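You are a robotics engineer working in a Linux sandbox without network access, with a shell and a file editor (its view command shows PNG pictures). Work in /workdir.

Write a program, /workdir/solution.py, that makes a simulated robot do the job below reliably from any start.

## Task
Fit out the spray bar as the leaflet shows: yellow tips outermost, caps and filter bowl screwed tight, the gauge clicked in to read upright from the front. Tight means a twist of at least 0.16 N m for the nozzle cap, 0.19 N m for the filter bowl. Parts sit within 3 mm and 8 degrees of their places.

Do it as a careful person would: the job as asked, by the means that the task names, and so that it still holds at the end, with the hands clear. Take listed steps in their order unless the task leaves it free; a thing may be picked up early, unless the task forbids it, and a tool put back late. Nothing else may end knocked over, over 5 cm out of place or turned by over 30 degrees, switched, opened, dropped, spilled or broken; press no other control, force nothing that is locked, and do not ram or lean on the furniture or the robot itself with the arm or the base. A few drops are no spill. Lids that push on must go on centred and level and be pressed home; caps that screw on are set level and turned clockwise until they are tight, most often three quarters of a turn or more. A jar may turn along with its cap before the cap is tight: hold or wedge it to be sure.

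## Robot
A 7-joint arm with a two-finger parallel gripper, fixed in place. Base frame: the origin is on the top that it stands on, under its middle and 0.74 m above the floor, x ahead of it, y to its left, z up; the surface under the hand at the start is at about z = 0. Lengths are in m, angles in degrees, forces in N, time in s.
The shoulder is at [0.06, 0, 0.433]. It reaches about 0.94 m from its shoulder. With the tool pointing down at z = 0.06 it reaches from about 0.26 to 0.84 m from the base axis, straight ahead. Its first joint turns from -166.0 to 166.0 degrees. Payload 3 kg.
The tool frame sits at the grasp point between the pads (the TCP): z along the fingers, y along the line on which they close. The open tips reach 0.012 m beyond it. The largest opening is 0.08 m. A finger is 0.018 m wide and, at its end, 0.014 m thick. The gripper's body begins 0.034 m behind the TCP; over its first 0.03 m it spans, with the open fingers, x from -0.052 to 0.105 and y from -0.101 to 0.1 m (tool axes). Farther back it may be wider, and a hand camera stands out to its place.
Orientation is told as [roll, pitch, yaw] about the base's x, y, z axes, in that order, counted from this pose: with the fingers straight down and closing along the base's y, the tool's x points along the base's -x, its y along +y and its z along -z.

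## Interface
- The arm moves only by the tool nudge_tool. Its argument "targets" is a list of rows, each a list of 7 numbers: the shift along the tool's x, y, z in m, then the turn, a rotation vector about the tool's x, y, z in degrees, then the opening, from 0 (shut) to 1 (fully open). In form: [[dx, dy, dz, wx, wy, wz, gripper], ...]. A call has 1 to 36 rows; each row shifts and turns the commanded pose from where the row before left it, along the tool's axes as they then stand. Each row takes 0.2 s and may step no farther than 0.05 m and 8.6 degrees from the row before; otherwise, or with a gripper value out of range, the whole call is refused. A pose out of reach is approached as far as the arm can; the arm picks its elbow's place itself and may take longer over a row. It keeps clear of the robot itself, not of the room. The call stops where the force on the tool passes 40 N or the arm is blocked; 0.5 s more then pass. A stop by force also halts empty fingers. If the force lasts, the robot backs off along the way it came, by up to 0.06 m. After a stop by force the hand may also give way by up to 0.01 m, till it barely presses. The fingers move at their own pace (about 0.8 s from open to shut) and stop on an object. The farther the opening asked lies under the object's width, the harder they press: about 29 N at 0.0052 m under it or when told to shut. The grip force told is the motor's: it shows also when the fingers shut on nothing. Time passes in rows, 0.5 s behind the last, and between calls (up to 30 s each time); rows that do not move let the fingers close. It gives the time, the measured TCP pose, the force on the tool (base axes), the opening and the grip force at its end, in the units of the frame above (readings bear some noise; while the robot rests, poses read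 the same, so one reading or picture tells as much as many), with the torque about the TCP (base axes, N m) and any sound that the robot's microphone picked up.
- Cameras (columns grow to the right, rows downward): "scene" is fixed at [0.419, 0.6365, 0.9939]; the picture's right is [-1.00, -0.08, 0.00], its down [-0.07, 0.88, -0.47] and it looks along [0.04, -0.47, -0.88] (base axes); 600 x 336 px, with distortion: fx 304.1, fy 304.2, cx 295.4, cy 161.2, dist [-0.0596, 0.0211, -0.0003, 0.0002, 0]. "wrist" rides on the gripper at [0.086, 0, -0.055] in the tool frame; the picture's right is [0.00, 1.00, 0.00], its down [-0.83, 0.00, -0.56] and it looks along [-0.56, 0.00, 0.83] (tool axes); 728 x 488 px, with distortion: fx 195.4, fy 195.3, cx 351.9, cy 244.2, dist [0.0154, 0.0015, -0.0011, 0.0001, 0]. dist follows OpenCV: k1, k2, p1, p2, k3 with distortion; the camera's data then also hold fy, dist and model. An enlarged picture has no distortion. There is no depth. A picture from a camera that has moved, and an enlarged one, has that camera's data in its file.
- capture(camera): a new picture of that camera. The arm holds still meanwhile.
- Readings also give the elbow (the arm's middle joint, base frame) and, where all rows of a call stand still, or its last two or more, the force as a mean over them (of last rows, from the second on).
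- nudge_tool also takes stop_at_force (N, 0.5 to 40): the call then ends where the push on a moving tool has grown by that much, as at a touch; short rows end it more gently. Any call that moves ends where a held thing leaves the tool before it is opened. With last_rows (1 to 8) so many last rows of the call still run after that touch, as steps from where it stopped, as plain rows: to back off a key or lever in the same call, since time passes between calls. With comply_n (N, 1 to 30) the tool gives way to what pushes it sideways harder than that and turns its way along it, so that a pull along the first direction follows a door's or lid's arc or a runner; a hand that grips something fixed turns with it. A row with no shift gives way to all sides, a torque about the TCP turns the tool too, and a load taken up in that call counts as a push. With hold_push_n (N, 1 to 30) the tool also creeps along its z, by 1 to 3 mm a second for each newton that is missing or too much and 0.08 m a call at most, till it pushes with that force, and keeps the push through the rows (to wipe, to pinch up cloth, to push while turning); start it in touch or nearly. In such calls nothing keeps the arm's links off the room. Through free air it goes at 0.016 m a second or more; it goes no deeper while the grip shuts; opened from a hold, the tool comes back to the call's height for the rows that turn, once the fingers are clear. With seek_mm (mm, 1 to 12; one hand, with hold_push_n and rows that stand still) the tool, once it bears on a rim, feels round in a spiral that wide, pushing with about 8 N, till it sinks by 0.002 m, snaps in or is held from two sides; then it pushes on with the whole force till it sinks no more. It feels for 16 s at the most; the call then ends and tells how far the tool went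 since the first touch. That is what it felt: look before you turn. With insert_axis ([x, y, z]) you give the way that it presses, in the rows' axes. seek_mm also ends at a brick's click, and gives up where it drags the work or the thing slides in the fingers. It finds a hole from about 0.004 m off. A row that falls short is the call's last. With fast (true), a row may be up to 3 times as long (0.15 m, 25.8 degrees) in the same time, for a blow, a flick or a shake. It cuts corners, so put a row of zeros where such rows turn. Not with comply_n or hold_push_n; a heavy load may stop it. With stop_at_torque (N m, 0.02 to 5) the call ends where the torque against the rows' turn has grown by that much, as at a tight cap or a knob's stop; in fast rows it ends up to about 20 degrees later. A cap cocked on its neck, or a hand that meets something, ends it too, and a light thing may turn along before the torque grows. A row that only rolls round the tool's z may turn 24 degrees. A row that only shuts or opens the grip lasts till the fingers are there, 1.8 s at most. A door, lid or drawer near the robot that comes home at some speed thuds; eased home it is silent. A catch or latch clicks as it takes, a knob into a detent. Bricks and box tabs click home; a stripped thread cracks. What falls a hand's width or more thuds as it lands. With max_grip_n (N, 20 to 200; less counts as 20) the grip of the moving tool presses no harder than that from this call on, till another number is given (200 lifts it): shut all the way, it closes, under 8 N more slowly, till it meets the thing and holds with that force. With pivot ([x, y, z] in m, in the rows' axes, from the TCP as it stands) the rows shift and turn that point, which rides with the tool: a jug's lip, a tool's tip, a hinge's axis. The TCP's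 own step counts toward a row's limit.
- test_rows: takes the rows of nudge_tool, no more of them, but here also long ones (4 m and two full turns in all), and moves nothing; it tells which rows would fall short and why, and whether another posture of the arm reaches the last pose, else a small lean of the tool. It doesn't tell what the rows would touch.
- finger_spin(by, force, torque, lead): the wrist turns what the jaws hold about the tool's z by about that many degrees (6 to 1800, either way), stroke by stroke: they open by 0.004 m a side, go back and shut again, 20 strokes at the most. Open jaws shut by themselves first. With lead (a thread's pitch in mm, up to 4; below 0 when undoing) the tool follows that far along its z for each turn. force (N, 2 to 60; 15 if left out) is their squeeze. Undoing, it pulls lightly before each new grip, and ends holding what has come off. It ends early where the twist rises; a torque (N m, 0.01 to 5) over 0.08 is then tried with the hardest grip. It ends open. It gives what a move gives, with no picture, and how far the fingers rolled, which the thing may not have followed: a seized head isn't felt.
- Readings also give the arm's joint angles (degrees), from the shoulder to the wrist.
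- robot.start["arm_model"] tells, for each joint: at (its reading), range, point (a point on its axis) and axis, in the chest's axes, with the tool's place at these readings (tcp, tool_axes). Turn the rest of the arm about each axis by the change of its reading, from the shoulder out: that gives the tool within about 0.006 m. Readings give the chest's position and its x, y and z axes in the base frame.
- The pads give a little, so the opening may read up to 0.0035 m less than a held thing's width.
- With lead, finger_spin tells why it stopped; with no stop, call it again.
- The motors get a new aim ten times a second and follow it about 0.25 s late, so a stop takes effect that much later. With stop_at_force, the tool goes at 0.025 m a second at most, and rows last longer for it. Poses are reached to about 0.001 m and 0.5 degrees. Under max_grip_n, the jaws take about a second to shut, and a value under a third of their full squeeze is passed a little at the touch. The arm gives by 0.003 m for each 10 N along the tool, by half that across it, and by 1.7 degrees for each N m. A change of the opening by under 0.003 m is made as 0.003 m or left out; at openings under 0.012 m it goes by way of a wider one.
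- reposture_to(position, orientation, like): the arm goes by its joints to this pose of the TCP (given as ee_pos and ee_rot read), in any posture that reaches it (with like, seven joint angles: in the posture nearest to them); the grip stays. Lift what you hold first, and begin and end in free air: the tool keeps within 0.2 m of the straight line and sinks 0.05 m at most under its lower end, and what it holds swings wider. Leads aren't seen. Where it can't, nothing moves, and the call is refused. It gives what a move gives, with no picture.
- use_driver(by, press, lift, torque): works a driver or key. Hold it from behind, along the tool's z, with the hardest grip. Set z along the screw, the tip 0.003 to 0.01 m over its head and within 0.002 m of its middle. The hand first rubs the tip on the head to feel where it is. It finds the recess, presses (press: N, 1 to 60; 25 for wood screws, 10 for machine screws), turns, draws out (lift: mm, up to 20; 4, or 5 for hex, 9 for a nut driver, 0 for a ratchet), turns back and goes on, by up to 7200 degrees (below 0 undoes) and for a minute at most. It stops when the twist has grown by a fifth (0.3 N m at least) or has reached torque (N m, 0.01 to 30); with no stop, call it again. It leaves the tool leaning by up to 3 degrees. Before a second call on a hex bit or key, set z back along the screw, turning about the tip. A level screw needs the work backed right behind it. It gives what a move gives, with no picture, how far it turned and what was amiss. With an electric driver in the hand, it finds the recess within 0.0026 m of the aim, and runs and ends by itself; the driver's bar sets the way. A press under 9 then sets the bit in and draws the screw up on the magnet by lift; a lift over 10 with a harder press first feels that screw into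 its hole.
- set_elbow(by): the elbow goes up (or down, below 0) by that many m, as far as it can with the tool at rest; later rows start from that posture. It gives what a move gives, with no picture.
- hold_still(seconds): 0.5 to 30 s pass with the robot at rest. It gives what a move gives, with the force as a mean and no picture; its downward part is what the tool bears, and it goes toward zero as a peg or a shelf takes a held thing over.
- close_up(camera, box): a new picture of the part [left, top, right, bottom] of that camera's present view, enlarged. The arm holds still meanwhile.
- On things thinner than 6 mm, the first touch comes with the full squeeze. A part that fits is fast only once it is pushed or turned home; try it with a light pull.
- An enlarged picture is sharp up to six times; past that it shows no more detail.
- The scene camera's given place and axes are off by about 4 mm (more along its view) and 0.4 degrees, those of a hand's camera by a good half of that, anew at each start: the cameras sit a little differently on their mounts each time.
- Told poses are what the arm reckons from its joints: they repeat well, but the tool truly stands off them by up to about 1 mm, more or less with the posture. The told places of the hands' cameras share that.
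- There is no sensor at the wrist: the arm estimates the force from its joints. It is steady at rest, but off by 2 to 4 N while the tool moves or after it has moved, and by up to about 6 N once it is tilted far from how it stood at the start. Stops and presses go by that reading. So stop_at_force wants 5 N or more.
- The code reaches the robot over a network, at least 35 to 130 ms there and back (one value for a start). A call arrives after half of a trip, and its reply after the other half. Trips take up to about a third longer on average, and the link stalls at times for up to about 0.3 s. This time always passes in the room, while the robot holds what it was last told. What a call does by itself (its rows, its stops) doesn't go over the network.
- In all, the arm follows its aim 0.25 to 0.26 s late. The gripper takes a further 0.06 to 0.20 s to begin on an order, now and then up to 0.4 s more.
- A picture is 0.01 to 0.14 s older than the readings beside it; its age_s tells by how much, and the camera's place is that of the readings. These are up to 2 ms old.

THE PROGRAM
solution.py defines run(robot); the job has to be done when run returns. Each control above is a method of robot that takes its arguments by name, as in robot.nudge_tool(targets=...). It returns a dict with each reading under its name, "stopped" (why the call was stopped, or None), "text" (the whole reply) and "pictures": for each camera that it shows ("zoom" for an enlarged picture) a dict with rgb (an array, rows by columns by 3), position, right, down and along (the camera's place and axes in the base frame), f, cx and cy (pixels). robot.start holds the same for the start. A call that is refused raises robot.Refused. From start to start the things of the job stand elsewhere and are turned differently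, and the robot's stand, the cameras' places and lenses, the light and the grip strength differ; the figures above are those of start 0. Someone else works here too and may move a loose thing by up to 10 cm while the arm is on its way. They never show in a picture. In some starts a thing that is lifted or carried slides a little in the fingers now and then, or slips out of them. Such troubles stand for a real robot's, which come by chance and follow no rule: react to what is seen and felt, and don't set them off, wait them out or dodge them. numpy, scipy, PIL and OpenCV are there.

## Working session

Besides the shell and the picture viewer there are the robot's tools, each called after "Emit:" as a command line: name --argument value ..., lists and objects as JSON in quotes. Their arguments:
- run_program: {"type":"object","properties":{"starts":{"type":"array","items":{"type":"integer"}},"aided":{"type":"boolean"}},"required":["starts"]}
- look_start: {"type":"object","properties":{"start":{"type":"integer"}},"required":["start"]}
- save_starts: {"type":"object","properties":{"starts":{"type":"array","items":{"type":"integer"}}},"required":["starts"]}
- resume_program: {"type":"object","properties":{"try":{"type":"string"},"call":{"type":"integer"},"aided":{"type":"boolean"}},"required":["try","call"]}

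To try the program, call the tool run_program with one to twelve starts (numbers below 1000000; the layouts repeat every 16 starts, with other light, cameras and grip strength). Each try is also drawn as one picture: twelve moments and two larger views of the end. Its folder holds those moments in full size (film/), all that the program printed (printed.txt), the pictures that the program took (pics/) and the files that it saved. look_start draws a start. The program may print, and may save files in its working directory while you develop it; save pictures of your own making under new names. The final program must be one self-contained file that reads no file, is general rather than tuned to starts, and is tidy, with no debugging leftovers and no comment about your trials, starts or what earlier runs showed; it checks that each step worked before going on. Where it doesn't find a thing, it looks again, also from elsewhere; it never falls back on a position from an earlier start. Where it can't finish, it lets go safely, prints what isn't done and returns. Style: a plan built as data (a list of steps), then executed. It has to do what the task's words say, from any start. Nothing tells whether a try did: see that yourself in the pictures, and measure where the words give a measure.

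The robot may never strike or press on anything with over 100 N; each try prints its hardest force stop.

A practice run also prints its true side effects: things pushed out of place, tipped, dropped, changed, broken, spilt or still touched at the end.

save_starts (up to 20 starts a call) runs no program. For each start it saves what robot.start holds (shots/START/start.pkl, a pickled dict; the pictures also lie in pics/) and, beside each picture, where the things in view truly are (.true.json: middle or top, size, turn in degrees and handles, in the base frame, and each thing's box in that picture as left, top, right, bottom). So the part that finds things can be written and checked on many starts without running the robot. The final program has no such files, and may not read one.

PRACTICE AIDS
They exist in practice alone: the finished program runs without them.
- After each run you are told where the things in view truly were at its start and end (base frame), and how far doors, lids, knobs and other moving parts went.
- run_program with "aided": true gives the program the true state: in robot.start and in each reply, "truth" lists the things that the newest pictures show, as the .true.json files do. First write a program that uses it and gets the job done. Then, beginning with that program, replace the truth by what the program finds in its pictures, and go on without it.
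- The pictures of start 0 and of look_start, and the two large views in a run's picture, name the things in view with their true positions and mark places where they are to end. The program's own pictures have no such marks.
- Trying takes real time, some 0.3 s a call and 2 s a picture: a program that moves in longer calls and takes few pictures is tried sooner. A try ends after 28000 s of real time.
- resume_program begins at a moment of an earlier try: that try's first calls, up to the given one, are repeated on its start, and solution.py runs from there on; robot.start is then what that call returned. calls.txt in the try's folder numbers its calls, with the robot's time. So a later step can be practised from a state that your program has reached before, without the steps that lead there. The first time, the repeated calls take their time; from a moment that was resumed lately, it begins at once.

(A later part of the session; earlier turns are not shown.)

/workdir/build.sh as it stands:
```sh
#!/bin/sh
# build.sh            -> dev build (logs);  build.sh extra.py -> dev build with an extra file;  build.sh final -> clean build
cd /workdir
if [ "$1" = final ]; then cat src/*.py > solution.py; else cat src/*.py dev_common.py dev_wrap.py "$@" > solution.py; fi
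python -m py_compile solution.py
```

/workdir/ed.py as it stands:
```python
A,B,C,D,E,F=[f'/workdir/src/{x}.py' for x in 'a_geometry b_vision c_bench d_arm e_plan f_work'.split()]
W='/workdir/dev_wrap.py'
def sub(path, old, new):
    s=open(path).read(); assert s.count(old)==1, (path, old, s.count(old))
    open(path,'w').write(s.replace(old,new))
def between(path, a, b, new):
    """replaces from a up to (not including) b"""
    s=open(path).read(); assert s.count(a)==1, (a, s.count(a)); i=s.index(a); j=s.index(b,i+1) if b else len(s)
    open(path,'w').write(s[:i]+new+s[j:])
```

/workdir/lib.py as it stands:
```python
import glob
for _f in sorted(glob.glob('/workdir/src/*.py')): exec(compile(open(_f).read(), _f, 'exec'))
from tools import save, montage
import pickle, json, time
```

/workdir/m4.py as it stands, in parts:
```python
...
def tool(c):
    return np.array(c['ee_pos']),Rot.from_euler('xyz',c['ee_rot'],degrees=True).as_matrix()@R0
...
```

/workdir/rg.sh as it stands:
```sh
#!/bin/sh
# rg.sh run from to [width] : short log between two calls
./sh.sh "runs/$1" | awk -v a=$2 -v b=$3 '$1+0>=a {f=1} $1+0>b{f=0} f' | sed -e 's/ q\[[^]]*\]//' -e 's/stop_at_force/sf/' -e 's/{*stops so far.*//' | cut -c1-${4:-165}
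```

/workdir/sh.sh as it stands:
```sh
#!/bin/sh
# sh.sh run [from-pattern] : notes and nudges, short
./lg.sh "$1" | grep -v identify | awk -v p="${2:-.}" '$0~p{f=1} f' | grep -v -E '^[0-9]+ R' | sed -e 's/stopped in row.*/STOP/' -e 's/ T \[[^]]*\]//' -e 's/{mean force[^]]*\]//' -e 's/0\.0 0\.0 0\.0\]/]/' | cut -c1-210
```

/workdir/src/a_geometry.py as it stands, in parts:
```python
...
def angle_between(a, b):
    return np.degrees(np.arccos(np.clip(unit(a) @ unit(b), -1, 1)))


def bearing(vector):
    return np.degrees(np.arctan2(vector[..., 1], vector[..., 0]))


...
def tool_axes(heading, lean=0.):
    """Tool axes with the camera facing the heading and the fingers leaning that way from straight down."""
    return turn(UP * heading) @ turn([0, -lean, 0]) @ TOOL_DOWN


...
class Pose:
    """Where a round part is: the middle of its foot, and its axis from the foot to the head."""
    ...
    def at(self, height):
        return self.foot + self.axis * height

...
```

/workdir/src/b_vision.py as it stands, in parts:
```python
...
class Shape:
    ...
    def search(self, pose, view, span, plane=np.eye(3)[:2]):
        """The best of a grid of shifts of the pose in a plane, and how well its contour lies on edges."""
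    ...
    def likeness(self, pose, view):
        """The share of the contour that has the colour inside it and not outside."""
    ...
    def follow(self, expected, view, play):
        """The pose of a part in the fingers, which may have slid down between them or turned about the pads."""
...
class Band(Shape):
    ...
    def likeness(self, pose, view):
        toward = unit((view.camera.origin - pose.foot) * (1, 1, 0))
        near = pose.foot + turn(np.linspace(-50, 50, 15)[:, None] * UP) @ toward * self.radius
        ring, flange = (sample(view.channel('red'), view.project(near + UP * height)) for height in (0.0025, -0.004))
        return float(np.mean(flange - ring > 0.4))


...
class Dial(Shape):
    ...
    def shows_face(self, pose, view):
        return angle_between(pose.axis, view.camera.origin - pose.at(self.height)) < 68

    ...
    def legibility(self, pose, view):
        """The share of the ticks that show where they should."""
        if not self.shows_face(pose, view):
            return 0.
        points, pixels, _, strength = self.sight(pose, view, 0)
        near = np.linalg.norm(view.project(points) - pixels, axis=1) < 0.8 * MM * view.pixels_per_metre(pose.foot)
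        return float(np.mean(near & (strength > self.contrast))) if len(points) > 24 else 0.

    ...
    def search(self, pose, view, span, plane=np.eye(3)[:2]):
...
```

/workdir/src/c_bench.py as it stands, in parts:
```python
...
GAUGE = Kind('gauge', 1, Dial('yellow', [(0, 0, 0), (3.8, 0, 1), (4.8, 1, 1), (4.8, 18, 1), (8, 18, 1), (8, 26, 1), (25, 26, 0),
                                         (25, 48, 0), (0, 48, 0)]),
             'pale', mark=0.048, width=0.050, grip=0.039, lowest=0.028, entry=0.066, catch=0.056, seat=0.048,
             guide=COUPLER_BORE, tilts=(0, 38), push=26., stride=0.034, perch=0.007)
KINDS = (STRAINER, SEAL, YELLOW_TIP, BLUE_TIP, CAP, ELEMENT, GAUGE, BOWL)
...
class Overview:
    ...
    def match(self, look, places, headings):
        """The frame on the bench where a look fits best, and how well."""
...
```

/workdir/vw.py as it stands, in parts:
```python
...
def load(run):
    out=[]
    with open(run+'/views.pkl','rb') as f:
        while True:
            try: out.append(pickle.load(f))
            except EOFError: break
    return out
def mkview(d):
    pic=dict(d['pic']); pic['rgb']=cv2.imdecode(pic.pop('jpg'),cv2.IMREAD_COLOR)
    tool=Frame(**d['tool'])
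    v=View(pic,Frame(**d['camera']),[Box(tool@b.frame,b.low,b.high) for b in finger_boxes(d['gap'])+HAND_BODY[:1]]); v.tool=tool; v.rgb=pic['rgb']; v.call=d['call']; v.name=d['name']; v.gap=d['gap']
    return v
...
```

```bash
cd /workdir && ./rg.sh 046_start118 1936 1948 200 | grep "^[0-9]" | cut -c1-200; python vw.py runs/046_start118 1940 1946 -g
```

```text
1936 n {1 [-0.4 -0.2 0.2 ] g 61.0} -> 2469.1 [0.2459 -0.0546 0.1143] [0.0 30.3 -20.0] F [0.9 -1.0 0.7] gap 0.0612 0.1    
1937 n {5 [0.0 0.0 47.2 ] g 61.0 sf: 10} -> 2471.6 [0.2239 -0.0461 0.0741] [0.0 30.3 -20.0] F [0.9 -0.8 1.4] gap 0.0612 0.2    
1938 n {7 [-12.0 0.0 20.8 ] g 61.0 sf: 10} -> 2473.6 [0.2242 -0.0465 0.0496] [0.0 30.3 -20.0] F [0.2 -0.6 1.1] gap 0.0612 0.1    
1941 n {1 [0.0 0.0 0.0 ] g 0.0} -> 2476.3 [0.2243 -0.0466 0.0498] [0.0 30.3 -20.0] F [0.1 -0.8 1.2] gap 0.049 36.1   } 
1942 n {5 [12.2 0.0 -21.1 ] g 0.0 sf: 18} -> 2477.9 [0.2239 -0.0468 0.0739] [0.0 30.1 -20.0] F [0.2 -0.7 -1.1] gap 0.049 36.5    
1943 n {1 [0.0 0.0 0.0 ] g 0.0} -> 2478.6 [0.2239 -0.0468 0.0739] [0.0 30.1 -20.0] F [0.3 -0.7 -1.0] gap 0.049 36.2   } 
1944 n {3 [-0.0 -0.0 -47.2 ] g 0.0} -> 2479.8 [0.2455 -0.0543 0.1143] [0.0 30.2 -20.0] F [-0.1 -0.7 -1.1] gap 0.049 36.1    
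1947 hold_still {seconds: 2.0} -> 2483.6 [0.2457 -0.0544 0.1145] [0.0 30.1 -20.0] F [-0.2 -0.6 -1.4] gap 0.049 35.9   } 
1948 n {3 [5.4 0.5 -8.4 -7.1 8.3 -5.5] g 0.0} -> 2485.2 [0.2463 -0.0545 0.1249] [11.3 37.9 -12.4] F [0.8 -2.2 -1.5] gap 0.049 36.1    
```

View /workdir/v/a.png

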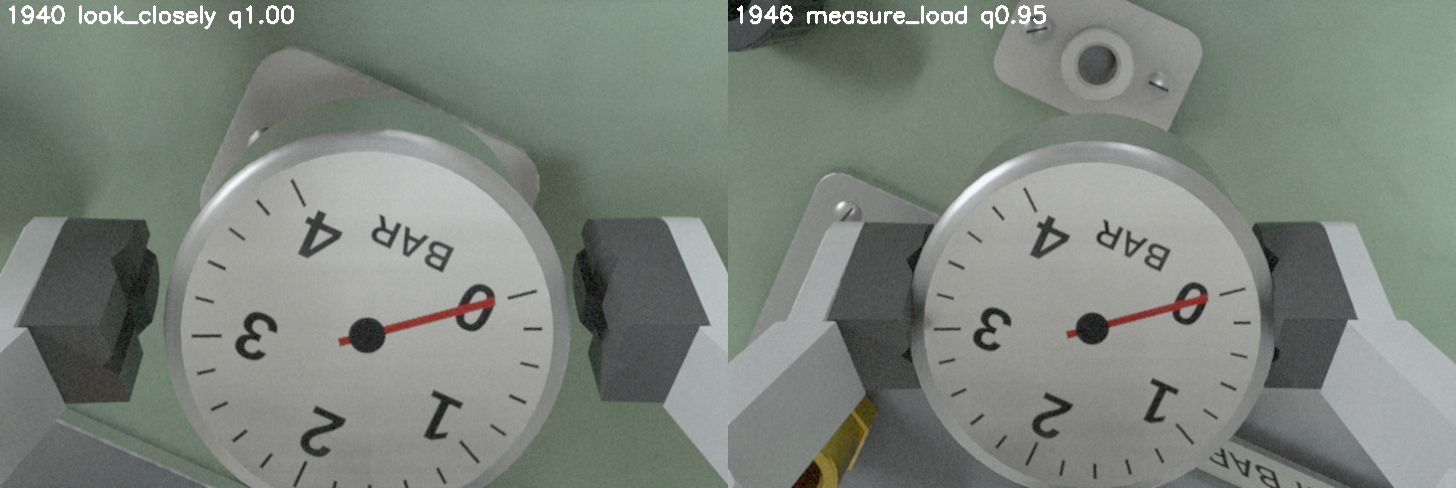

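```bash
cd /workdir && cat > t1.py <<'E'
from vw import *
R=lambda x,n=1: np.round(np.asarray(x,float),n).tolist()
D=load('runs/046_start118'); V={d['call']:d for d in D if 'pic' in d}
v=mkview(V[1946]); sh=GAUGE.shape
L=V[1946]['truth']; L=L.get('things',[]) if isinstance(L,dict) else L
print([(R(t['centre']*1e3),t.get('tilt')) for t in L if 'gauge' in t['name']], R(v.tool.origin*1e3))
for f in D:
    if f.get('fit')==1946:
        p=Pose(**f['pose']); s=Pose(**f['start'])
        print(R(s.at(.024)*1e3),R(s.axis,3),'->',R(p.at(.024)*1e3),R(p.axis,3),round(f['q'],2),'like',round(sh.likeness(p,v),2),round(sh.legibility(p,v),2), 'start like', round(sh.likeness(s,v),2))
E
python t1.py
```

```text
Traceback (most recent call last):
  File "/workdir/t1.py", line 6, in <module>
    print([(R(t['centre']*1e3),t.get('tilt')) for t in L if 'gauge' in t['name']], R(v.tool.origin*1e3))
              ~~~~~~~~~~~^~~~
TypeError: can't multiply sequence by non-int of type 'float'
```

```bash
cd /workdir && sed -i "s/R(t\['centre'\]\*1e3)/R(np.array(t['centre'])*1e3)/" t1.py && python t1.py
```

```text
[([244.0, -54.0, 96.0], 0)] [245.8, -54.8, 113.8]
[243.9, -54.1, 95.1] [-0.003, 0.002, 1.0] -> [244.2, -54.3, 95.6] [0.002, 0.002, 1.0] 0.95 like 0.95 0.95 start like 0.27
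```

```bash
cd /workdir && cat > t1.py <<'E'
from vw import *
import glob
R=lambda x,n=1: np.round(np.asarray(x,float),n).tolist()
sh=GAUGE.shape; out=[]
for run in sorted(glob.glob('runs/04[2-6]_*')):
    D=load(run); V={d['call']:d for d in D if 'pic' in d}; seen=set()
    for f in D:
        if 'fit' in f and f['fit'] in V and f['fit'] not in seen and V[f['fit']]['name']=='measure_load' and f['shape'][1][:,0].max()>24.9:
            seen.add(f['fit']); v=mkview(V[f['fit']]); s=Pose(**f['start']); p=Pose(**f['pose'])
            if not sh.shows_face(s,v): continue
            axes=tool_axes(bearing(v.tool.axes[:,1])-90)
            r=sh.follow(s,v,0.)
            L=V[f['fit']]['truth']; L=L.get('things',[]) if isinstance(L,dict) else L
            c=[np.array(t['centre']) for t in L if 'gauge' in t['name']]
            out.append((round(np.linalg.norm((p.foot-s.foot)@axes[:,::2])*1e3,2),round(sh.likeness(s,v),2),round(sh.likeness(r,v),2),R((r.foot-s.foot)@axes*1e3),round(angle_between(r.axis,s.axis),1)))
for o in sorted(out): print(*o,end=' | ')
E
python t1.py
```

```text
0.03 1.0 0.95 [-0.1, -0.1, 0.0] 0.2 | 0.06 0.81 1.0 [-0.2, 0.0, 0.4] 0.0 | 0.06 1.0 1.0 [-0.3, 0.0, 0.1] 0.1 | 0.07 0.71 1.0 [-0.2, 0.0, 0.5] 0.0 | 0.07 1.0 1.0 [0.4, -0.1, -0.1] 0.1 | 0.08 0.95 1.0 [-0.1, -0.1, 0.3] 0.1 | 0.09 1.0 1.0 [0.0, -0.0, -0.1] 0.2 | 0.1 0.23 1.0 [-0.4, -0.1, -0.6] 0.2 | 0.1 1.0 1.0 [0.0, -0.1, -0.1] 0.2 | 0.1 1.0 1.0 [0.0, -0.0, -0.1] 0.2 | 0.1 1.0 1.0 [0.0, -0.0, -0.1] 0.2 | 0.1 1.0 1.0 [0.2, -0.0, -0.1] 0.1 | 0.11 0.95 1.0 [0.3, -0.1, -0.1] 0.1 | 0.11 1.0 1.0 [-0.1, -0.1, -0.1] 0.2 | 0.11 1.0 1.0 [0.2, -0.1, -0.1] 0.2 | 0.11 1.0 1.0 [0.2, 0.1, -0.2] 0.2 | 0.13 0.6 1.0 [-0.2, 0.1, 0.6] 0.1 | 0.13 1.0 1.0 [-0.2, -0.0, -0.1] 0.2 | 0.13 1.0 1.0 [0.2, -0.1, -0.2] 0.1 | 0.13 1.0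 1.0 [0.3, -0.1, -0.2] 0.2 | 0.14 1.0 1.0 [-0.3, -0.0, -0.1] 0.2 | 0.14 1.0 1.0 [0.2, 0.0, -0.3] 0.0 | 0.14 1.0 1.0 [0.3, 0.1, -0.2] 0.2 | 0.14 1.0 1.0 [0.4, -0.0, -0.3] 0.0 | 0.15 0.95 1.0 [-0.2, 0.0, -0.3] 0.1 | 0.15 0.95 1.0 [-0.1, -0.1, 0.4] 0.1 | 0.15 1.0 1.0 [-0.4, 0.0, 0.0] 0.1 | 0.15 1.0 1.0 [0.2, 0.0, -0.3] 0.1 | 0.15 1.0 1.0 [0.4, -0.0, -0.2] 0.1 | 0.16 0.76 1.0 [0.2, 0.0, -0.3] 0.0 | 0.16 0.81 1.0 [-0.4, 0.0, -0.1] 0.1 | 0.16 1.0 1.0 [0.2, -0.2, -0.1] 0.2 | 0.16 1.0 1.0 [0.3, -0.2, -0.3] 0.3 | 0.17 1.0 1.0 [0.2, -0.2, -0.0] 0.2 | 0.17 1.0 1.0 [0.5, 0.0, -0.1] 0.1 | 0.18 0.9 1.0 [-0.2, 0.2, 0.1] 0.4 | 0.18 1.0 0.9 [0.2, -0.0, 0.3] 0.2 | 0.18 1.0 1.0 [0.3, -0.2, -0.3] 0.3 | 0.18 1.0 1.0 [0.4, -0.1, -0.1] 0.2 | 0.2 0.52 0.9 [0.3, 0.0, 0.5] 0.1 | 0.2 0.71 1.0 [0.1, 0.2, 0.2] 0.4 | 0.2 1.0 1.0 [0.3, -0.0, -0.4] 0.1 | 0.21 1.0 1.0 [0.2, -0.0, -0.4] 0.2 | 0.21 1.0 1.0 [0.2, -0.0, -0.4] 0.2 | 0.21 1.0 1.0 [0.3, -0.0, -0.1] 0.3 | 0.21 1.0 1.0 [0.4, -0.1, -0.1] 0.2 | 0.23 0.62 1.0 [0.4, -0.0, -0.3] 0.1 | 0.23 0.86 0.95 [0.5, -0.1, -0.3] 0.2 | 0.23 0.95 0.95 [0.1, -0.1, 0.2] 0.2 | 0.23 1.0 1.0 [-0.1, 0.1, -0.2] 0.2 | 0.23 1.0 1.0 [-0.0, 0.1, -0.2] 0.2 | 0.24 1.0 1.0 [0.4, -0.0, -0.1] 0.3 | 0.25 0.95 0.95 [0.2, -0.1, 0.3] 0.2 | 0.26 0.88 1.0 [-0.3, 0.0, -0.3] 0.1 | 0.27 0.74 1.0 [0.6, -0.1, -0.0] 0.1 | 0.27 0.85 1.0 [0.7, -0.1, -0.1] 0.1 | 0.27 1.0 1.0 [0.2, -0.1, -0.4] 0.2 | 0.27 1.0 1.0 [0.2, -0.1, -0.4] 0.3 | 0.32 0.71 1.0 [0.5, -0.1, 0.1] 0.1 | 0.33 0.78 1.0 [0.7, -0.1, -0.0] 0.1 | 0.33 0.82 0.95 [0.4, 0.0, -0.6] 0.1 | 0.34 0.8 1.0 [0.5, -0.1, 0.1] 0.1 | 0.35 0.86 1.0 [0.6, 0.0, 0.2] 0.1 | 0.35 1.0 1.0 [0.0, 0.0, 0.6] 0.0 | 0.42 0.95 1.0 [-0.7, 0.0, -0.0] 0.0 | 0.43 1.0 1.0 [0.0, -0.1, -0.6] 0.0 | 0.44 0.67 1.0 [-0.0, 0.1, -0.5] 0.2 | 0.47 0.48 1.0 [-0.6, -0.1, -0.2]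 0.1 | 0.47 0.53 1.0 [-0.1, -0.1, -0.6] 0.1 | 0.47 1.0 1.0 [-0.0, -0.1, -0.6] 0.1 | 0.48 0.48 1.0 [-0.6, -0.1, -0.2] 0.1 | 0.49 0.47 1.0 [0.4, -0.1, 0.5] 0.1 | 0.52 0.37 0.95 [0.3, -0.1, 0.6] 0.1 | 0.52 0.48 1.0 [-0.1, 0.1, -0.6] 0.2 | 0.54 0.33 1.0 [-0.5, -0.1, -0.4] 0.1 | 0.6 0.27 0.95 [-0.2, -0.1, -0.7] 0.3 | 
```

```bash
cd /workdir && python - <<'E'
from ed import *
sub(C,"push=26., stride=0.034, perch=0.007)","push=26., stride=0.034, play=0., perch=0.007)")
E
python - <<'E'
import glob,re,collections
L=collections.defaultdict(list); A=collections.defaultdict(list)
for r in sorted(glob.glob('/workdir/runs/04[23]_*')):
    kind=None; mode=None; n=0
    for l in open(r+'/log.txt'):
        m=re.match(r'\s*# > fit \((\w+( tip| element| bowl)?)',l)
        if m: kind=m.group(1)
        m=re.match(r'\s*# > (take|put|lower)',l)
        if m: mode=m.group(1); n=0
        m=re.search(r'measure_load like ([\d.]+)',l)
        if m: L[kind].append(float(m.group(1)))
        m=re.search(r'# locate .*? ([\d.e-]+)\)( TRUE|$)',l)
        if m and mode in('take','put'): A[kind,mode,min(n,2)].append(float(m.group(1))); n+=1
for k,x in L.items(): print('load',k,len(x),sorted(x)[:6])
for k,x in A.items(): print(k,len(x),[round(y,2) for y in sorted(x)[:6]])
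E
```

```text
load strainer 132 [0.69, 0.69, 0.81, 0.81, 0.81, 0.82]
load seal 133 [0.43, 0.76, 0.76, 0.79, 0.8, 0.81]
load yellow tip 72 [0.58, 0.73, 0.83, 0.91, 0.91, 0.95]
load cap 138 [0.44, 0.51, 0.53, 0.57, 0.62, 0.65]
load blue tip 68 [0.81, 0.86, 0.88, 0.9, 0.9, 0.91]
load filter element 32 [0.76, 0.77, 0.8, 0.8, 0.82, 0.83]
load filter bowl 79 [0.36, 0.46, 0.47, 0.5, 0.51, 0.56]
load gauge 36 [0.37, 0.47, 0.48, 0.67, 0.74, 0.85]
('strainer', 'take', 0) 66 [0.77, 0.78, 0.78, 0.79, 0.81, 0.81]
('strainer', 'take', 1) 64 [0.69, 0.73, 0.77, 0.81, 0.81, 0.83]
('strainer', 'put', 0) 64 [0.93, 1.0, 1.0, 1.0, 1.0, 1.0]
('strainer', 'put', 1) 64 [0.92, 1.0, 1.0, 1.0, 1.0, 1.0]
('seal', 'take', 0) 68 [0.0, 0.89, 1.0, 1.0, 1.0, 1.0]
('seal', 'take', 1) 68 [0.72, 0.88, 0.88, 0.89, 0.89, 0.89]
('seal', 'put', 0) 65 [1.0, 1.0, 1.0, 1.0, 1.0, 1.0]
('seal', 'put', 1) 65 [0.0, 0.0, 0.0, 1.0, 1.0, 1.0]
('yellow tip', 'take', 0) 36 [0.91, 1.0, 1.0, 1.0, 1.0, 1.0]
('yellow tip', 'take', 1) 34 [0.84, 0.91, 0.97, 0.99, 1.0, 1.0]
('yellow tip', 'put', 0) 32 [0.63, 0.68, 0.74, 0.8, 0.8, 0.8]
('yellow tip', 'put', 1) 32 [0.99, 0.99, 1.0, 1.0, 1.0, 1.0]
('cap', 'take', 0) 69 [0.7, 0.82, 0.84, 0.86, 0.87, 0.88]
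('cap', 'take', 1) 67 [0.57, 0.68, 0.73, 0.78, 0.8, 0.84]
('cap', 'put', 0) 64 [0.79, 0.81, 0.81, 0.81, 0.81, 0.82]
('cap', 'put', 1) 64 [0.78, 0.78, 0.8, 0.8, 0.81, 0.81]
('blue tip', 'take', 0) 34 [1.0, 1.0, 1.0, 1.0, 1.0, 1.0]
('blue tip', 'take', 1) 33 [0.94, 0.96, 0.98, 1.0, 1.0, 1.0]
('blue tip', 'put', 0) 32 [0.77, 0.78, 0.82, 0.82, 0.83, 0.84]
('blue tip', 'put', 1) 32 [1.0, 1.0, 1.0, 1.0, 1.0, 1.0]
('filter element', 'take', 0) 16 [0.78, 0.78, 0.85, 0.85, 0.86, 0.88]
('filter element', 'take', 1) 15 [0.77, 0.83, 0.89, 0.89, 0.9, 0.91]
('filter element', 'put', 0) 16 [0.94, 0.97, 0.97, 1.0, 1.0, 1.0]
('filter element', 'put', 1) 16 [0.93, 0.98, 1.0, 1.0, 1.0, 1.0]
('filter bowl', 'take', 0) 42 [0.24, 0.53, 0.55, 0.61, 0.66, 0.74]
('filter bowl', 'take', 1) 41 [0.37, 0.46, 0.51, 0.53, 0.59, 0.59]
('filter bowl', 'put', 0) 16 [1.0, 1.0, 1.0, 1.0, 1.0, 1.0]
('filter bowl', 'put', 1) 16 [0.83, 0.86, 0.87, 0.88, 0.88, 0.88]
('gauge', 'take', 0) 18 [1.0, 1.0, 1.0, 1.0, 1.0, 1.0]
('gauge', 'take', 1) 18 [0.9, 0.9, 0.9, 0.9, 0.9, 0.91]
('gauge', 'put', 0) 16 [0.57, 0.61, 0.86, 0.9, 0.91, 0.96]
('gauge', 'put', 1) 16 [1.0, 1.0, 1.0, 1.0, 1.0, 1.0]
('seal', 'put', 2) 7 [0.0, 0.0, 0.43, 1.0, 1.0, 1.0]
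('seal', 'take', 2) 2 [1.0, 1.0]
('filter bowl', 'take', 2) 1 [1.0]
```

```bash
cd /workdir && ./build.sh && rm -rf src_bak9 && cp -r src src_bak9
```

```text
(no output)
```

Emit:
run_program --starts '[128,129,130,131,132,133,134,135,136,137,138,139]' --aided true

```text
start 128: the program ran to its end; ended at 1642 s after 880 calls; force stops 0; side effects: none; picture: runs/047_start128/film.png
truly, at the start (base frame, m): nozzle strainer middle [0.378, 0.166, 0.022], turned 48.0 degrees; nozzle seal middle [0.687, 0.286, 0.017], turned -135.0 degrees; yellow spray tip middle [0.095, -0.21, 0.011], turned -103.0 degrees; nozzle strainer middle [0.605, 0.024, 0.022], turned 160.0 degrees; nozzle seal middle [0.655, 0.254, 0.017], turned -135.0 degrees; blue spray tip middle [0.196, -0.266, 0.011], turned 174.0 degrees; nozzle strainer middle [0.388, 0.233, 0.022], turned 172.0 degrees; nozzle seal middle [0.623, 0.222, 0.017], turned -135.0 degrees; blue spray tip middle [0.175, -0.215, 0.011], turned -165.0 degrees; nozzle strainer middle [0.829, 0.14, 0.022], turned 47.0 degrees; nozzle seal middle [0.591, 0.19, 0.017], turned -135.0 degrees; yellow spray tip middle [0.056, -0.241, 0.011], turned -132.0 degrees; filter element middle [0.548, 0.387, 0.028], turned -129.0 degrees; nozzle cap middle [0.24, -0.226, 0.014], turned -151.0 degrees; nozzle cap middle [0.14, -0.313, 0.014], turned -141.0 degrees; nozzle cap middle [0.372, -0.352, 0.014], turned -138.0 degrees
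truly, at the end (base frame, m): yellow spray tip middle [0.469, 0.044, 0.097], turned 86.0 degrees; blue spray tip middle [0.377, -0.048, 0.097], turned -136.0 degrees; blue spray tip middle [0.423, -0.001, 0.097], turned -105.0 degrees; yellow spray tip middle [0.331, -0.094, 0.097], turned -62.0 degrees; filter element middle [0.522, 0.097, 0.072], turned -159.0 degrees; nozzle cap middle [0.469, 0.045, 0.079], turned -108.0 degrees; nozzle cap middle [0.377, -0.047, 0.079], turned -178.0 degrees; nozzle cap middle [0.331, -0.093, 0.079], turned -127.0 degrees; nozzle cap middle [0.423, -0.001, 0.08], turned 114.0 degrees; filter bowl middle [0.521, 0.097, 0.082], turned -159.0 degrees; pressure gauge middle [0.283, -0.141, 0.072], turned -135.0 degrees; leaflet middle [0.597, -0.207, 0.133], turned -135.0 degrees

start 129: the program ran to its end; ended at 1772 s after 955 calls; force stops 0; side effects: none; picture: runs/047_start129/film.png
truly, at the start (base frame, m): nozzle strainer middle [0.747, -0.488, 0.022], turned -161.0 degrees; nozzle seal middle [0.787, -0.284, 0.017], turned 180.0 degrees; yellow spray tip middle [0.146, -0.166, 0.011], turned -109.0 degrees; nozzle strainer middle [0.733, -0.197, 0.022], turned -104.0 degrees; nozzle seal middle [0.742, -0.284, 0.017], turned 180.0 degrees; blue spray tip middle [-0.067, -0.384, 0.011], turned -167.0 degrees; nozzle strainer middle [0.565, -0.183, 0.022], turned -172.0 degrees; nozzle seal middle [0.697, -0.284, 0.017], turned 180.0 degrees; blue spray tip middle [0.123, -0.223, 0.011], turned -152.0 degrees; nozzle strainer middle [0.321, -0.205, 0.022], turned 72.0 degrees; nozzle seal middle [0.652, -0.284, 0.017], turned 180.0 degrees; yellow spray tip middle [0.093, -0.4, 0.011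], turned 179.0 degrees; filter element middle [0.602, -0.348, 0.028], turned -172.0 degrees; nozzle cap middle [0.178, -0.47, 0.014], turned -168.0 degrees; nozzle cap middle [-0.008, -0.317, 0.014], turned 74.0 degrees; nozzle cap middle [0.105, -0.325, 0.014], turned -168.0 degrees
truly, at the end (base frame, m): yellow spray tip middle [0.268, -0.301, 0.097], turned -105.0 degrees; blue spray tip middle [0.334, -0.3, 0.097], turned -108.0 degrees; blue spray tip middle [0.398, -0.3, 0.097], turned -162.0 degrees; yellow spray tip middle [0.463, -0.3, 0.097], turned 135.0 degrees; filter element middle [0.538, -0.3, 0.072], turned -172.0 degrees; nozzle cap middle [0.463, -0.3, 0.079], turned 104.0 degrees; nozzle cap middle [0.333, -0.3, 0.079], turned 19.0 degrees; nozzle cap middle [0.398, -0.3, 0.08], turned -98.0 degrees; nozzle cap middle [0.268, -0.3, 0.079], turned 154.0 degrees; filter bowl middle [0.537, -0.3, 0.082], turned 151.0 degrees; pressure gauge middle [0.2, -0.3, 0.072], turned 180.0 degrees; leaflet middle [0.467, -0.53, 0.133], turned -173.0 degrees

start 130: the program ran to its end; ended at 1654 s after 829 calls; force stops 0; side effects: none; picture: runs/047_start130/film.png
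truly, at the start (base frame, m): nozzle strainer middle [0.431, 0.41, 0.022], turned 102.0 degrees; nozzle seal middle [0.284, 0.687, 0.017], turned -90.0 degrees; yellow spray tip middle [0.155, 0.063, 0.011], turned -98.0 degrees; nozzle strainer middle [0.391, 0.467, 0.022], turned -6.0 degrees; nozzle seal middle [0.284, 0.642, 0.017], turned -90.0 degrees; blue spray tip middle [0.144, -0.17, 0.011], turned -87.0 degrees; nozzle strainer middle [0.202, 0.737, 0.022], turned 171.0 degrees; nozzle seal middle [0.284, 0.597, 0.017], turned -90.0 degrees; blue spray tip middle [0.387, 0.111, 0.011], turned -71.0 degrees; nozzle strainer middle [0.222, 0.278, 0.022], turned 155.0 degrees; nozzle seal middle [0.284, 0.553, 0.017], turned -90.0 degrees; yellow spray tip middle [0.26, -0.07, 0.011], turned -80.0 degrees; filter element middle [0.396, 0.303, 0.028], turned -81.0 degrees; nozzle cap middle [0.461, -0.003, 0.014], turned -86.0 degrees; nozzle cap middle [0.209, -0.103, 0.014], turned -92.0 degrees; nozzle cap middle [0.337, 0.02, 0.014], turned -60.0 degrees
truly, at the end (base frame, m): yellow spray tip middle [0.3, 0.168, 0.097], turned -68.0 degrees; blue spray tip middle [0.3, 0.232, 0.097], turned -16.0 degrees; blue spray tip middle [0.3, 0.298, 0.097], turned -42.0 degrees; yellow spray tip middle [0.3, 0.363, 0.097], turned -40.0 degrees; filter element middle [0.301, 0.437, 0.072], turned -51.0 degrees; nozzle cap middle [0.3, 0.298, 0.079], turned -136.0 degrees; nozzle cap middle [0.3, 0.168, 0.079], turned -7.0 degrees; nozzle cap middle [0.3, 0.363, 0.079], turned -58.0 degrees; nozzle cap middle [0.3, 0.233, 0.079], turned -103.0 degrees; filter bowl middle [0.3, 0.437, 0.082], turned 111.0 degrees; pressure gauge middle [0.3, 0.1, 0.072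], turned -89.0 degrees; leaflet middle [0.557, 0.364, 0.133], turned -91.0 degrees

start 131: the program ran to its end; ended at 1553 s after 836 calls; force stops 0; side effects: none; picture: runs/047_start131/film.png
truly, at the start (base frame, m): nozzle strainer middle [0.817, -0.384, 0.022], turned 32.0 degrees; nozzle seal middle [0.787, -0.284, 0.017], turned 180.0 degrees; yellow spray tip middle [0.125, -0.167, 0.011], turned -180.0 degrees; nozzle strainer middle [0.701, -0.162, 0.022], turned -108.0 degrees; nozzle seal middle [0.742, -0.284, 0.017], turned 180.0 degrees; blue spray tip middle [-0.06, -0.257, 0.011], turned -176.0 degrees; nozzle strainer middle [0.446, -0.413, 0.022], turned 14.0 degrees; nozzle seal middle [0.697, -0.284, 0.017], turned 180.0 degrees; blue spray tip middle [0.166, -0.206, 0.011], turned -158.0 degrees; nozzle strainer middle [0.552, -0.395, 0.022], turned -100.0 degrees; nozzle seal middle [0.652, -0.284, 0.017], turned 180.0 degrees; yellow spray tip middle [0.023, -0.238, 0.011], turned -178.0 degrees; filter element middle [0.875, -0.185, 0.028], turned -18.0 degrees; nozzle cap middle [0.075, -0.215, 0.014], turned -164.0 degrees; filter bowl middle [0.411, -0.171, 0.023], turned -87.0 degrees; pressure gauge middle [0.225, -0.19, 0.031], turned 180.0 degrees
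truly, at the end (base frame, m): yellow spray tip middle [0.463, -0.301, 0.097], turned 179.0 degrees; blue spray tip middle [0.398, -0.3, 0.097], turned -96.0 degrees; blue spray tip middle [0.333, -0.3, 0.097], turned 171.0 degrees; yellow spray tip middle [0.268, -0.301, 0.097], turned -139.0 degrees; filter element middle [0.537, -0.3, 0.072], turned -88.0 degrees; nozzle cap middle [0.398, -0.3, 0.079], turned -16.0 degrees; nozzle cap middle [0.268, -0.3, 0.079], turned 116.0 degrees; nozzle cap middle [0.463, -0.3, 0.079], turned 148.0 degrees; nozzle cap middle [0.333, -0.3, 0.08], turned 42.0 degrees; filter bowl middle [0.537, -0.3, 0.082], turned 157.0 degrees; pressure gauge middle [0.2, -0.3, 0.072], turned -180.0 degrees; leaflet middle [0.396, -0.575, 0.133], turned 179.0 degrees

start 132: the program ran to its end; ended at 1678 s after 888 calls; force stops 0; side effects: none; picture: runs/047_start132/film.png
truly, at the start (base frame, m): nozzle strainer middle [0.384, 0.24, 0.022], turned -65.0 degrees; nozzle seal middle [0.284, 0.487, 0.017], turned -90.0 degrees; yellow spray tip middle [0.399, -0.219, 0.011], turned -125.0 degrees; nozzle strainer middle [0.381, 0.414, 0.022], turned 19.0 degrees; nozzle seal middle [0.284, 0.442, 0.017], turned -90.0 degrees; blue spray tip middle [0.332, -0.25, 0.011], turned -81.0 degrees; nozzle strainer middle [0.332, 0.234, 0.026], turned -70.0 degrees; nozzle seal middle [0.284, 0.397, 0.017], turned -90.0 degrees; blue spray tip middle [0.222, -0.206, 0.011], turned -125.0 degrees; nozzle strainer middle [0.187, 0.052, 0.022], turned 114.0 degrees; nozzle seal middle [0.284, 0.353, 0.017], turned -90.0 degrees; yellow spray tip middle [0.259, -0.298, 0.011], turned -93.0 degrees; filter element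 middle [0.111, 0.379, 0.028], turned -6.0 degrees; nozzle cap middle [0.328, -0.168, 0.014], turned -96.0 degrees; nozzle cap middle [0.401, -0.135, 0.014], turned -94.0 degrees; nozzle cap middle [0.345, -0.301, 0.014], turned -4.0 degrees
truly, at the end (base frame, m): yellow spray tip middle [0.301, 0.163, 0.097], turned -66.0 degrees; blue spray tip middle [0.3, 0.033, 0.097], turned -32.0 degrees; blue spray tip middle [0.3, 0.098, 0.097], turned -56.0 degrees; yellow spray tip middle [0.301, -0.032, 0.097], turned -55.0 degrees; filter element middle [0.3, 0.238, 0.072], turned -46.0 degrees; nozzle cap middle [0.3, 0.163, 0.079], turned -81.0 degrees; nozzle cap middle [0.3, -0.032, 0.079], turned 163.0 degrees; nozzle cap middle [0.3, 0.098, 0.079], turned 169.0 degrees; nozzle cap middle [0.3, 0.033, 0.079], turned -118.0 degrees; filter bowl middle [0.3, 0.237, 0.082], turned -140.0 degrees; pressure gauge middle [0.3, -0.1, 0.072], turned -90.0 degrees; leaflet middle [0.52, 0.122, 0.133], turned -90.0 degrees

start 133: the program ran to its end; ended at 1464 s after 777 calls; force stops 0; side effects: none; picture: runs/047_start133/film.png
truly, at the start (base frame, m): nozzle strainer middle [0.468, 0.178, 0.022], turned 28.0 degrees; nozzle seal middle [0.687, 0.285, 0.017], turned -135.0 degrees; yellow spray tip middle [0.169, -0.242, 0.011], turned 84.0 degrees; nozzle strainer middle [0.766, 0.133, 0.022], turned -17.0 degrees; nozzle seal middle [0.655, 0.253, 0.017], turned -135.0 degrees; blue spray tip middle [0.229, -0.336, 0.011], turned 62.0 degrees; nozzle strainer middle [0.637, 0.081, 0.022], turned -52.0 degrees; nozzle seal middle [0.623, 0.222, 0.017], turned -135.0 degrees; blue spray tip middle [0.384, -0.179, 0.011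], turned -23.0 degrees; nozzle strainer middle [0.478, -0.075, 0.022], turned 14.0 degrees; nozzle seal middle [0.591, 0.19, 0.017], turned -135.0 degrees; yellow spray tip middle [0.17, -0.133, 0.011], turned -97.0 degrees; filter element middle [0.538, 0.232, 0.028], turned -57.0 degrees; nozzle cap middle [0.133, -0.187, 0.014], turned -137.0 degrees; nozzle cap middle [0.238, -0.238, 0.014], turned -134.0 degrees; nozzle cap middle [0.302, -0.276, 0.014], turned -140.0 degrees
truly, at the end (base frame, m): yellow spray tip middle [0.469, 0.044, 0.097], turned 175.0 degrees; blue spray tip middle [0.377, -0.048, 0.097], turned 112.0 degrees; blue spray tip middle [0.423, -0.001, 0.097], turned 7.0 degrees; yellow spray tip middle [0.331, -0.094, 0.097], turned -78.0 degrees; filter element middle [0.522, 0.097, 0.072], turned -77.0 degrees; nozzle cap middle [0.331, -0.093, 0.079], turned -17.0 degrees; nozzle cap middle [0.423, -0.001, 0.079], turned 172.0 degrees; nozzle cap middle [0.469, 0.045, 0.079], turned -143.0 degrees; nozzle cap middle [0.377, -0.047, 0.079], turned 157.0 degrees; filter bowl middle [0.521, 0.097, 0.082], turned 73.0 degrees; pressure gauge middle [0.283, -0.141, 0.072], turned -137.0 degrees; leaflet middle [0.549, -0.245, 0.133], turned -132.0 degrees

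start 134: the program ran to its end; ended at 1551 s after 820 calls; force stops 0; side effects: none; picture: runs/047_start134/film.png
truly, at the start (base frame, m): nozzle strainer middle [0.547, 0.235, 0.022], turned 130.0 degrees; nozzle seal middle [0.687, 0.286, 0.017], turned -135.0 degrees; yellow spray tip middle [0.195, -0.272, 0.011], turned -142.0 degrees; nozzle strainer middle [0.643, 0.074, 0.022], turned -176.0 degrees; nozzle seal middle [0.655, 0.254, 0.017], turned -135.0 degrees; blue spray tip middle [0.195, -0.345, 0.011], turned -145.0 degrees; nozzle strainer middle [0.761, 0.135, 0.022], turned -120.0 degrees; nozzle seal middle [0.623, 0.222, 0.017], turned -135.0 degrees; blue spray tip middle [0.222, -0.235, 0.011], turned 138.0 degrees; nozzle strainer middle [0.46, 0.295, 0.022], turned -17.0 degrees; nozzle seal middle [0.591, 0.19, 0.017], turned -135.0 degrees; yellow spray tip middle [0.081, -0.258, 0.011], turned 71.0 degrees; filter element middle [0.788, 0.342, 0.028], turned 129.0 degrees; nozzle cap middle [0.167, -0.136, 0.014], turned -112.0 degrees; nozzle cap middle [0.1, -0.197, 0.014], turned -157.0 degrees; nozzle cap middle [0.307, -0.229, 0.014], turned -134.0 degrees
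truly, at the end (base frame, m): yellow spray tip middle [0.469, 0.044, 0.097], turned -53.0 degrees; blue spray tip middle [0.377, -0.048, 0.097], turned -54.0 degrees; blue spray tip middle [0.423, -0.002, 0.097], turned -162.0 degrees; yellow spray tip middle [0.332, -0.094, 0.097], turned 140.0 degrees; filter element middle [0.522, 0.097, 0.072], turned 109.0 degrees; nozzle cap middle [0.331, -0.093, 0.079], turned -177.0 degrees; nozzle cap middle [0.423, -0.001, 0.079], turned 20.0 degrees; nozzle cap middle [0.469, 0.045, 0.079], turned 154.0 degrees; nozzle cap middle [0.377, -0.047, 0.079], turned 103.0 degrees; filter bowl middle [0.521, 0.097, 0.082], turned -165.0 degrees; pressure gauge middle [0.283, -0.141, 0.072], turned -135.0 degrees; leaflet middle [0.596, -0.188, 0.133], turned -134.0 degrees

start 135: the program ran to its end; ended at 1673 s after 858 calls; force stops 1, the hardest at 40 N; side effects: none; picture: runs/047_start135/film.png
truly, at the start (base frame, m): nozzle strainer middle [0.282, 0.757, 0.022], turned 68.0 degrees; nozzle seal middle [0.284, 0.687, 0.017], turned -90.0 degrees; yellow spray tip middle [0.171, 0.033, 0.011], turned -118.0 degrees; nozzle strainer middle [0.224, 0.543, 0.022], turned -135.0 degrees; nozzle seal middle [0.284, 0.642, 0.017], turned -90.0 degrees; blue spray tip middle [0.192, -0.175, 0.011], turned -81.0 degrees; nozzle seal middle [0.284, 0.597, 0.017], turned -90.0 degrees; blue spray tip middle [0.282, 0.05, 0.011], turned -71.0 degrees; nozzle strainer middle [0.198, 0.251, 0.022], turned -19.0 degrees; nozzle seal middle [0.284, 0.553, 0.017], turned -90.0 degrees; yellow spray tip middle [0.28, 0.0, 0.011], turned -76.0 degrees; filter element middle [0.396, 0.284, 0.028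], turned 153.0 degrees; nozzle cap middle [0.336, 0.036, 0.014], turned -115.0 degrees; nozzle cap middle [0.315, -0.055, 0.014], turned -88.0 degrees; nozzle cap middle [0.46, 0.05, 0.014], turned -89.0 degrees; nozzle cap middle [0.487, -0.071, 0.014], turned -13.0 degrees
truly, at the end (base frame, m): yellow spray tip middle [0.301, 0.168, 0.097], turned -70.0 degrees; blue spray tip middle [0.301, 0.298, 0.097], turned 49.0 degrees; blue spray tip middle [0.3, 0.234, 0.097], turned 58.0 degrees; yellow spray tip middle [0.3, 0.363, 0.097], turned -86.0 degrees; filter element middle [0.3, 0.437, 0.072], turned -177.0 degrees; nozzle cap middle [0.3, 0.363, 0.079], turned -88.0 degrees; nozzle cap middle [0.3, 0.298, 0.079], turned -133.0 degrees; nozzle cap middle [0.3, 0.168, 0.079], turned 118.0 degrees; nozzle cap middle [0.3, 0.233, 0.079], turned -65.0 degrees; filter bowl middle [0.3, 0.437, 0.082], turned -121.0 degrees; pressure gauge middle [0.3, 0.1, 0.072], turned -90.0 degrees; leaflet middle [0.539, 0.297, 0.133], turned -90.0 degrees

start 136: the program ran to its end; ended at 1569 s after 857 calls; force stops 0; side effects: none; picture: runs/047_start136/film.png
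truly, at the start (base frame, m): nozzle strainer middle [0.634, 0.177, 0.022], turned 95.0 degrees; nozzle seal middle [0.758, 0.427, 0.017], turned -135.0 degrees; yellow spray tip middle [0.413, -0.088, 0.011], turned -103.0 degrees; nozzle strainer middle [0.599, 0.124, 0.022], turned 38.0 degrees; nozzle seal middle [0.726, 0.395, 0.017], turned -135.0 degrees; blue spray tip middle [0.168, -0.051, 0.011], turned -155.0 degrees; nozzle strainer middle [0.461, 0.418, 0.022], turned 85.0 degrees; nozzle seal middle [0.694, 0.363, 0.017], turned -135.0 degrees; blue spray tip middle [0.307, -0.035, 0.011], turned -101.0 degrees; nozzle strainer middle [0.865, 0.172, 0.022], turned -86.0 degrees; nozzle seal middle [0.662, 0.331, 0.017], turned -135.0 degrees; yellow spray tip middle [0.216, -0.192, 0.011], turned -142.0 degrees; filter element middle [0.399, 0.132, 0.028], turned 81.0 degrees; nozzle cap middle [0.239, 0.002, 0.014], turned -121.0 degrees; nozzle cap middle [0.265, -0.113, 0.014], turned 129.0 degrees; nozzle cap middle [0.362, -0.155, 0.014], turned 17.0 degrees
truly, at the end (base frame, m): yellow spray tip middle [0.539, 0.186, 0.097], turned -64.0 degrees; blue spray tip middle [0.447, 0.094, 0.097], turned -172.0 degrees; blue spray tip middle [0.493, 0.14, 0.097], turned 49.0 degrees; yellow spray tip middle [0.402, 0.049, 0.097], turned -82.0 degrees; filter element middle [0.592, 0.239, 0.072], turned -29.0 degrees; nozzle cap middle [0.54, 0.186, 0.079], turned -55.0 degrees; nozzle cap middle [0.448, 0.094, 0.079], turned 66.0 degrees; nozzle cap middle [0.494, 0.14, 0.08], turned 64.0 degrees; nozzle cap middle [0.402, 0.048, 0.079], turned -147.0 degrees; filter bowl middle [0.592, 0.238, 0.082], turned 19.0 degrees; pressure gauge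 middle [0.354, 0.0, 0.072], turned -135.0 degrees; leaflet middle [0.655, -0.085, 0.133], turned -135.0 degrees

start 137: the program ran to its end; ended at 1513 s after 859 calls; force stops 1, the hardest at 40 N; side effects: none; picture: runs/047_start137/film.png
truly, at the start (base frame, m): nozzle strainer middle [0.562, 0.015, 0.022], turned -172.0 degrees; nozzle seal middle [0.687, 0.286, 0.017], turned -135.0 degrees; yellow spray tip middle [0.145, -0.215, 0.011], turned -107.0 degrees; nozzle strainer middle [0.496, 0.184, 0.022], turned -135.0 degrees; nozzle seal middle [0.655, 0.254, 0.017], turned -135.0 degrees; blue spray tip middle [0.054, -0.31, 0.011], turned -116.0 degrees; nozzle strainer middle [0.392, 0.255, 0.022], turned 125.0 degrees; nozzle seal middle [0.623, 0.222, 0.017], turned -135.0 degrees; blue spray tip middle [0.219, -0.161, 0.011], turned -128.0 degrees; nozzle strainer middle [0.46, -0.102, 0.022], turned 36.0 degrees; nozzle seal middle [0.591, 0.19, 0.017], turned -135.0 degrees; yellow spray tip middle [0.083, -0.177, 0.011], turned -139.0 degrees; filter element middle [0.731, 0.378, 0.028], turned -35.0 degrees; nozzle cap middle [0.149, -0.141, 0.014], turned -107.0 degrees; nozzle cap middle [0.173, -0.297, 0.014], turned -156.0 degrees; nozzle cap middle [0.331, -0.297, 0.014], turned -145.0 degrees
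truly, at the end (base frame, m): yellow spray tip middle [0.469, 0.044, 0.097], turned -38.0 degrees; blue spray tip middle [0.422, -0.002, 0.097], turned -29.0 degrees; blue spray tip middle [0.377, -0.048, 0.097], turned -41.0 degrees; yellow spray tip middle [0.331, -0.094, 0.097], turned -79.0 degrees; filter element middle [0.521, 0.097, 0.072], turned -55.0 degrees; nozzle cap middle [0.331, -0.093, 0.079], turned -128.0 degrees; nozzle cap middle [0.377, -0.047, 0.079], turned 159.0 degrees; nozzle cap middle [0.469, 0.045, 0.079], turned 178.0 degrees; nozzle cap middle [0.423, -0.001, 0.079], turned -159.0 degrees; filter bowl middle [0.521, 0.097, 0.082], turned -163.0 degrees; pressure gauge middle [0.283, -0.141, 0.072], turned -136.0 degrees; leaflet middle [0.659, -0.135, 0.133], turned -136.0 degrees

start 138: the program ran to its end; ended at 1582 s after 870 calls; force stops 0; side effects: none; picture: runs/047_start138/film.png
truly, at the start (base frame, m): nozzle strainer middle [0.743, -0.45, 0.022], turned -61.0 degrees; nozzle seal middle [0.837, -0.284, 0.017], turned 180.0 degrees; yellow spray tip middle [0.111, -0.388, 0.011], turned 151.0 degrees; nozzle strainer middle [0.606, -0.387, 0.022], turned 64.0 degrees; nozzle seal middle [0.792, -0.284, 0.017], turned 180.0 degrees; blue spray tip middle [-0.041, -0.241, 0.011], turned -35.0 degrees; nozzle strainer middle [0.612, -0.194, 0.022], turned -22.0 degrees; nozzle seal middle [0.747, -0.284, 0.017], turned 180.0 degrees; blue spray tip middle [0.173, -0.171, 0.011], turned -176.0 degrees; nozzle strainer middle [0.881, -0.231, 0.022], turned 148.0 degrees; nozzle seal middle [0.702, -0.284, 0.017], turned 180.0 degrees; yellow spray tip middle [0.018, -0.213, 0.011], turned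 149.0 degrees; filter element middle [0.674, -0.03, 0.028], turned -37.0 degrees; nozzle cap middle [0.25, -0.423, 0.014], turned -148.0 degrees; nozzle cap middle [0.098, -0.216, 0.014], turned 155.0 degrees; nozzle cap middle [0.125, -0.33, 0.014], turned -25.0 degrees
truly, at the end (base frame, m): yellow spray tip middle [0.513, -0.3, 0.097], turned -156.0 degrees; blue spray tip middle [0.383, -0.301, 0.097], turned 35.0 degrees; blue spray tip middle [0.448, -0.3, 0.097], turned 144.0 degrees; yellow spray tip middle [0.318, -0.301, 0.097], turned -162.0 degrees; filter element middle [0.587, -0.301, 0.072], turned -67.0 degrees; nozzle cap middle [0.513, -0.3, 0.079], turned 149.0 degrees; nozzle cap middle [0.383, -0.3, 0.079], turned -62.0 degrees; nozzle cap middle [0.448, -0.3, 0.079], turned -77.0 degrees; nozzle cap middle [0.318, -0.3, 0.079], turned 125.0 degrees; filter bowl middle [0.587, -0.3, 0.082], turned 160.0 degrees; pressure gauge middle [0.25, -0.3, 0.072], turned -180.0 degrees; leaflet middle [0.432, -0.572, 0.133], turned -179.0 degrees

start 139: the program ran to its end; ended at 1512 s after 812 calls; force stops 0; side effects: none; picture: runs/047_start139/film.png
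truly, at the start (base frame, m): nozzle strainer middle [0.756, 0.093, 0.022], turned -15.0 degrees; nozzle seal middle [0.722, 0.321, 0.017], turned -135.0 degrees; yellow spray tip middle [0.189, -0.066, 0.011], turned -116.0 degrees; nozzle strainer middle [0.85, 0.276, 0.022], turned 82.0 degrees; nozzle seal middle [0.69, 0.289, 0.017], turned -135.0 degrees; blue spray tip middle [0.237, -0.312, 0.011], turned -126.0 degrees; nozzle strainer middle [0.42, 0.363, 0.022], turned -125.0 degrees; nozzle seal middle [0.659, 0.257, 0.017], turned -135.0 degrees; blue spray tip middle [0.242, -0.078, 0.011], turned -117.0 degrees; nozzle strainer middle [0.311, 0.069, 0.022], turned 27.0 degrees; nozzle seal middle [0.627, 0.225, 0.017], turned -135.0 degrees; yellow spray tip middle [0.148, -0.261, 0.011], turned -132.0 degrees; filter element middle [0.499, -0.107, 0.028], turned 117.0 degrees; nozzle cap middle [0.304, -0.176, 0.014], turned -160.0 degrees; nozzle cap middle [0.158, -0.141, 0.014], turned -105.0 degrees; nozzle cap middle [0.276, -0.246, 0.014], turned -132.0 degrees
truly, at the end (base frame, m): yellow spray tip middle [0.367, -0.058, 0.097], turned -137.0 degrees; blue spray tip middle [0.458, 0.034, 0.097], turned -67.0 degrees; blue spray tip middle [0.413, -0.012, 0.097], turned -67.0 degrees; yellow spray tip middle [0.504, 0.08, 0.097], turned -52.0 degrees; filter element middle [0.557, 0.133, 0.072], turned 147.0 degrees; nozzle cap middle [0.504, 0.08, 0.08], turned -40.0 degrees; nozzle cap middle [0.366, -0.058, 0.079], turned -163.0 degrees; nozzle cap middle [0.458, 0.034, 0.079], turned 179.0 degrees; nozzle cap middle [0.412, -0.012, 0.079], turned 156.0 degrees; filter bowl middle [0.556, 0.132, 0.082], turned -156.0 degrees;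 pressure gauge middle [0.318, -0.106, 0.072], turned -135.0 degrees; leaflet middle [0.633, -0.173, 0.133], turned -135.0 degrees
```

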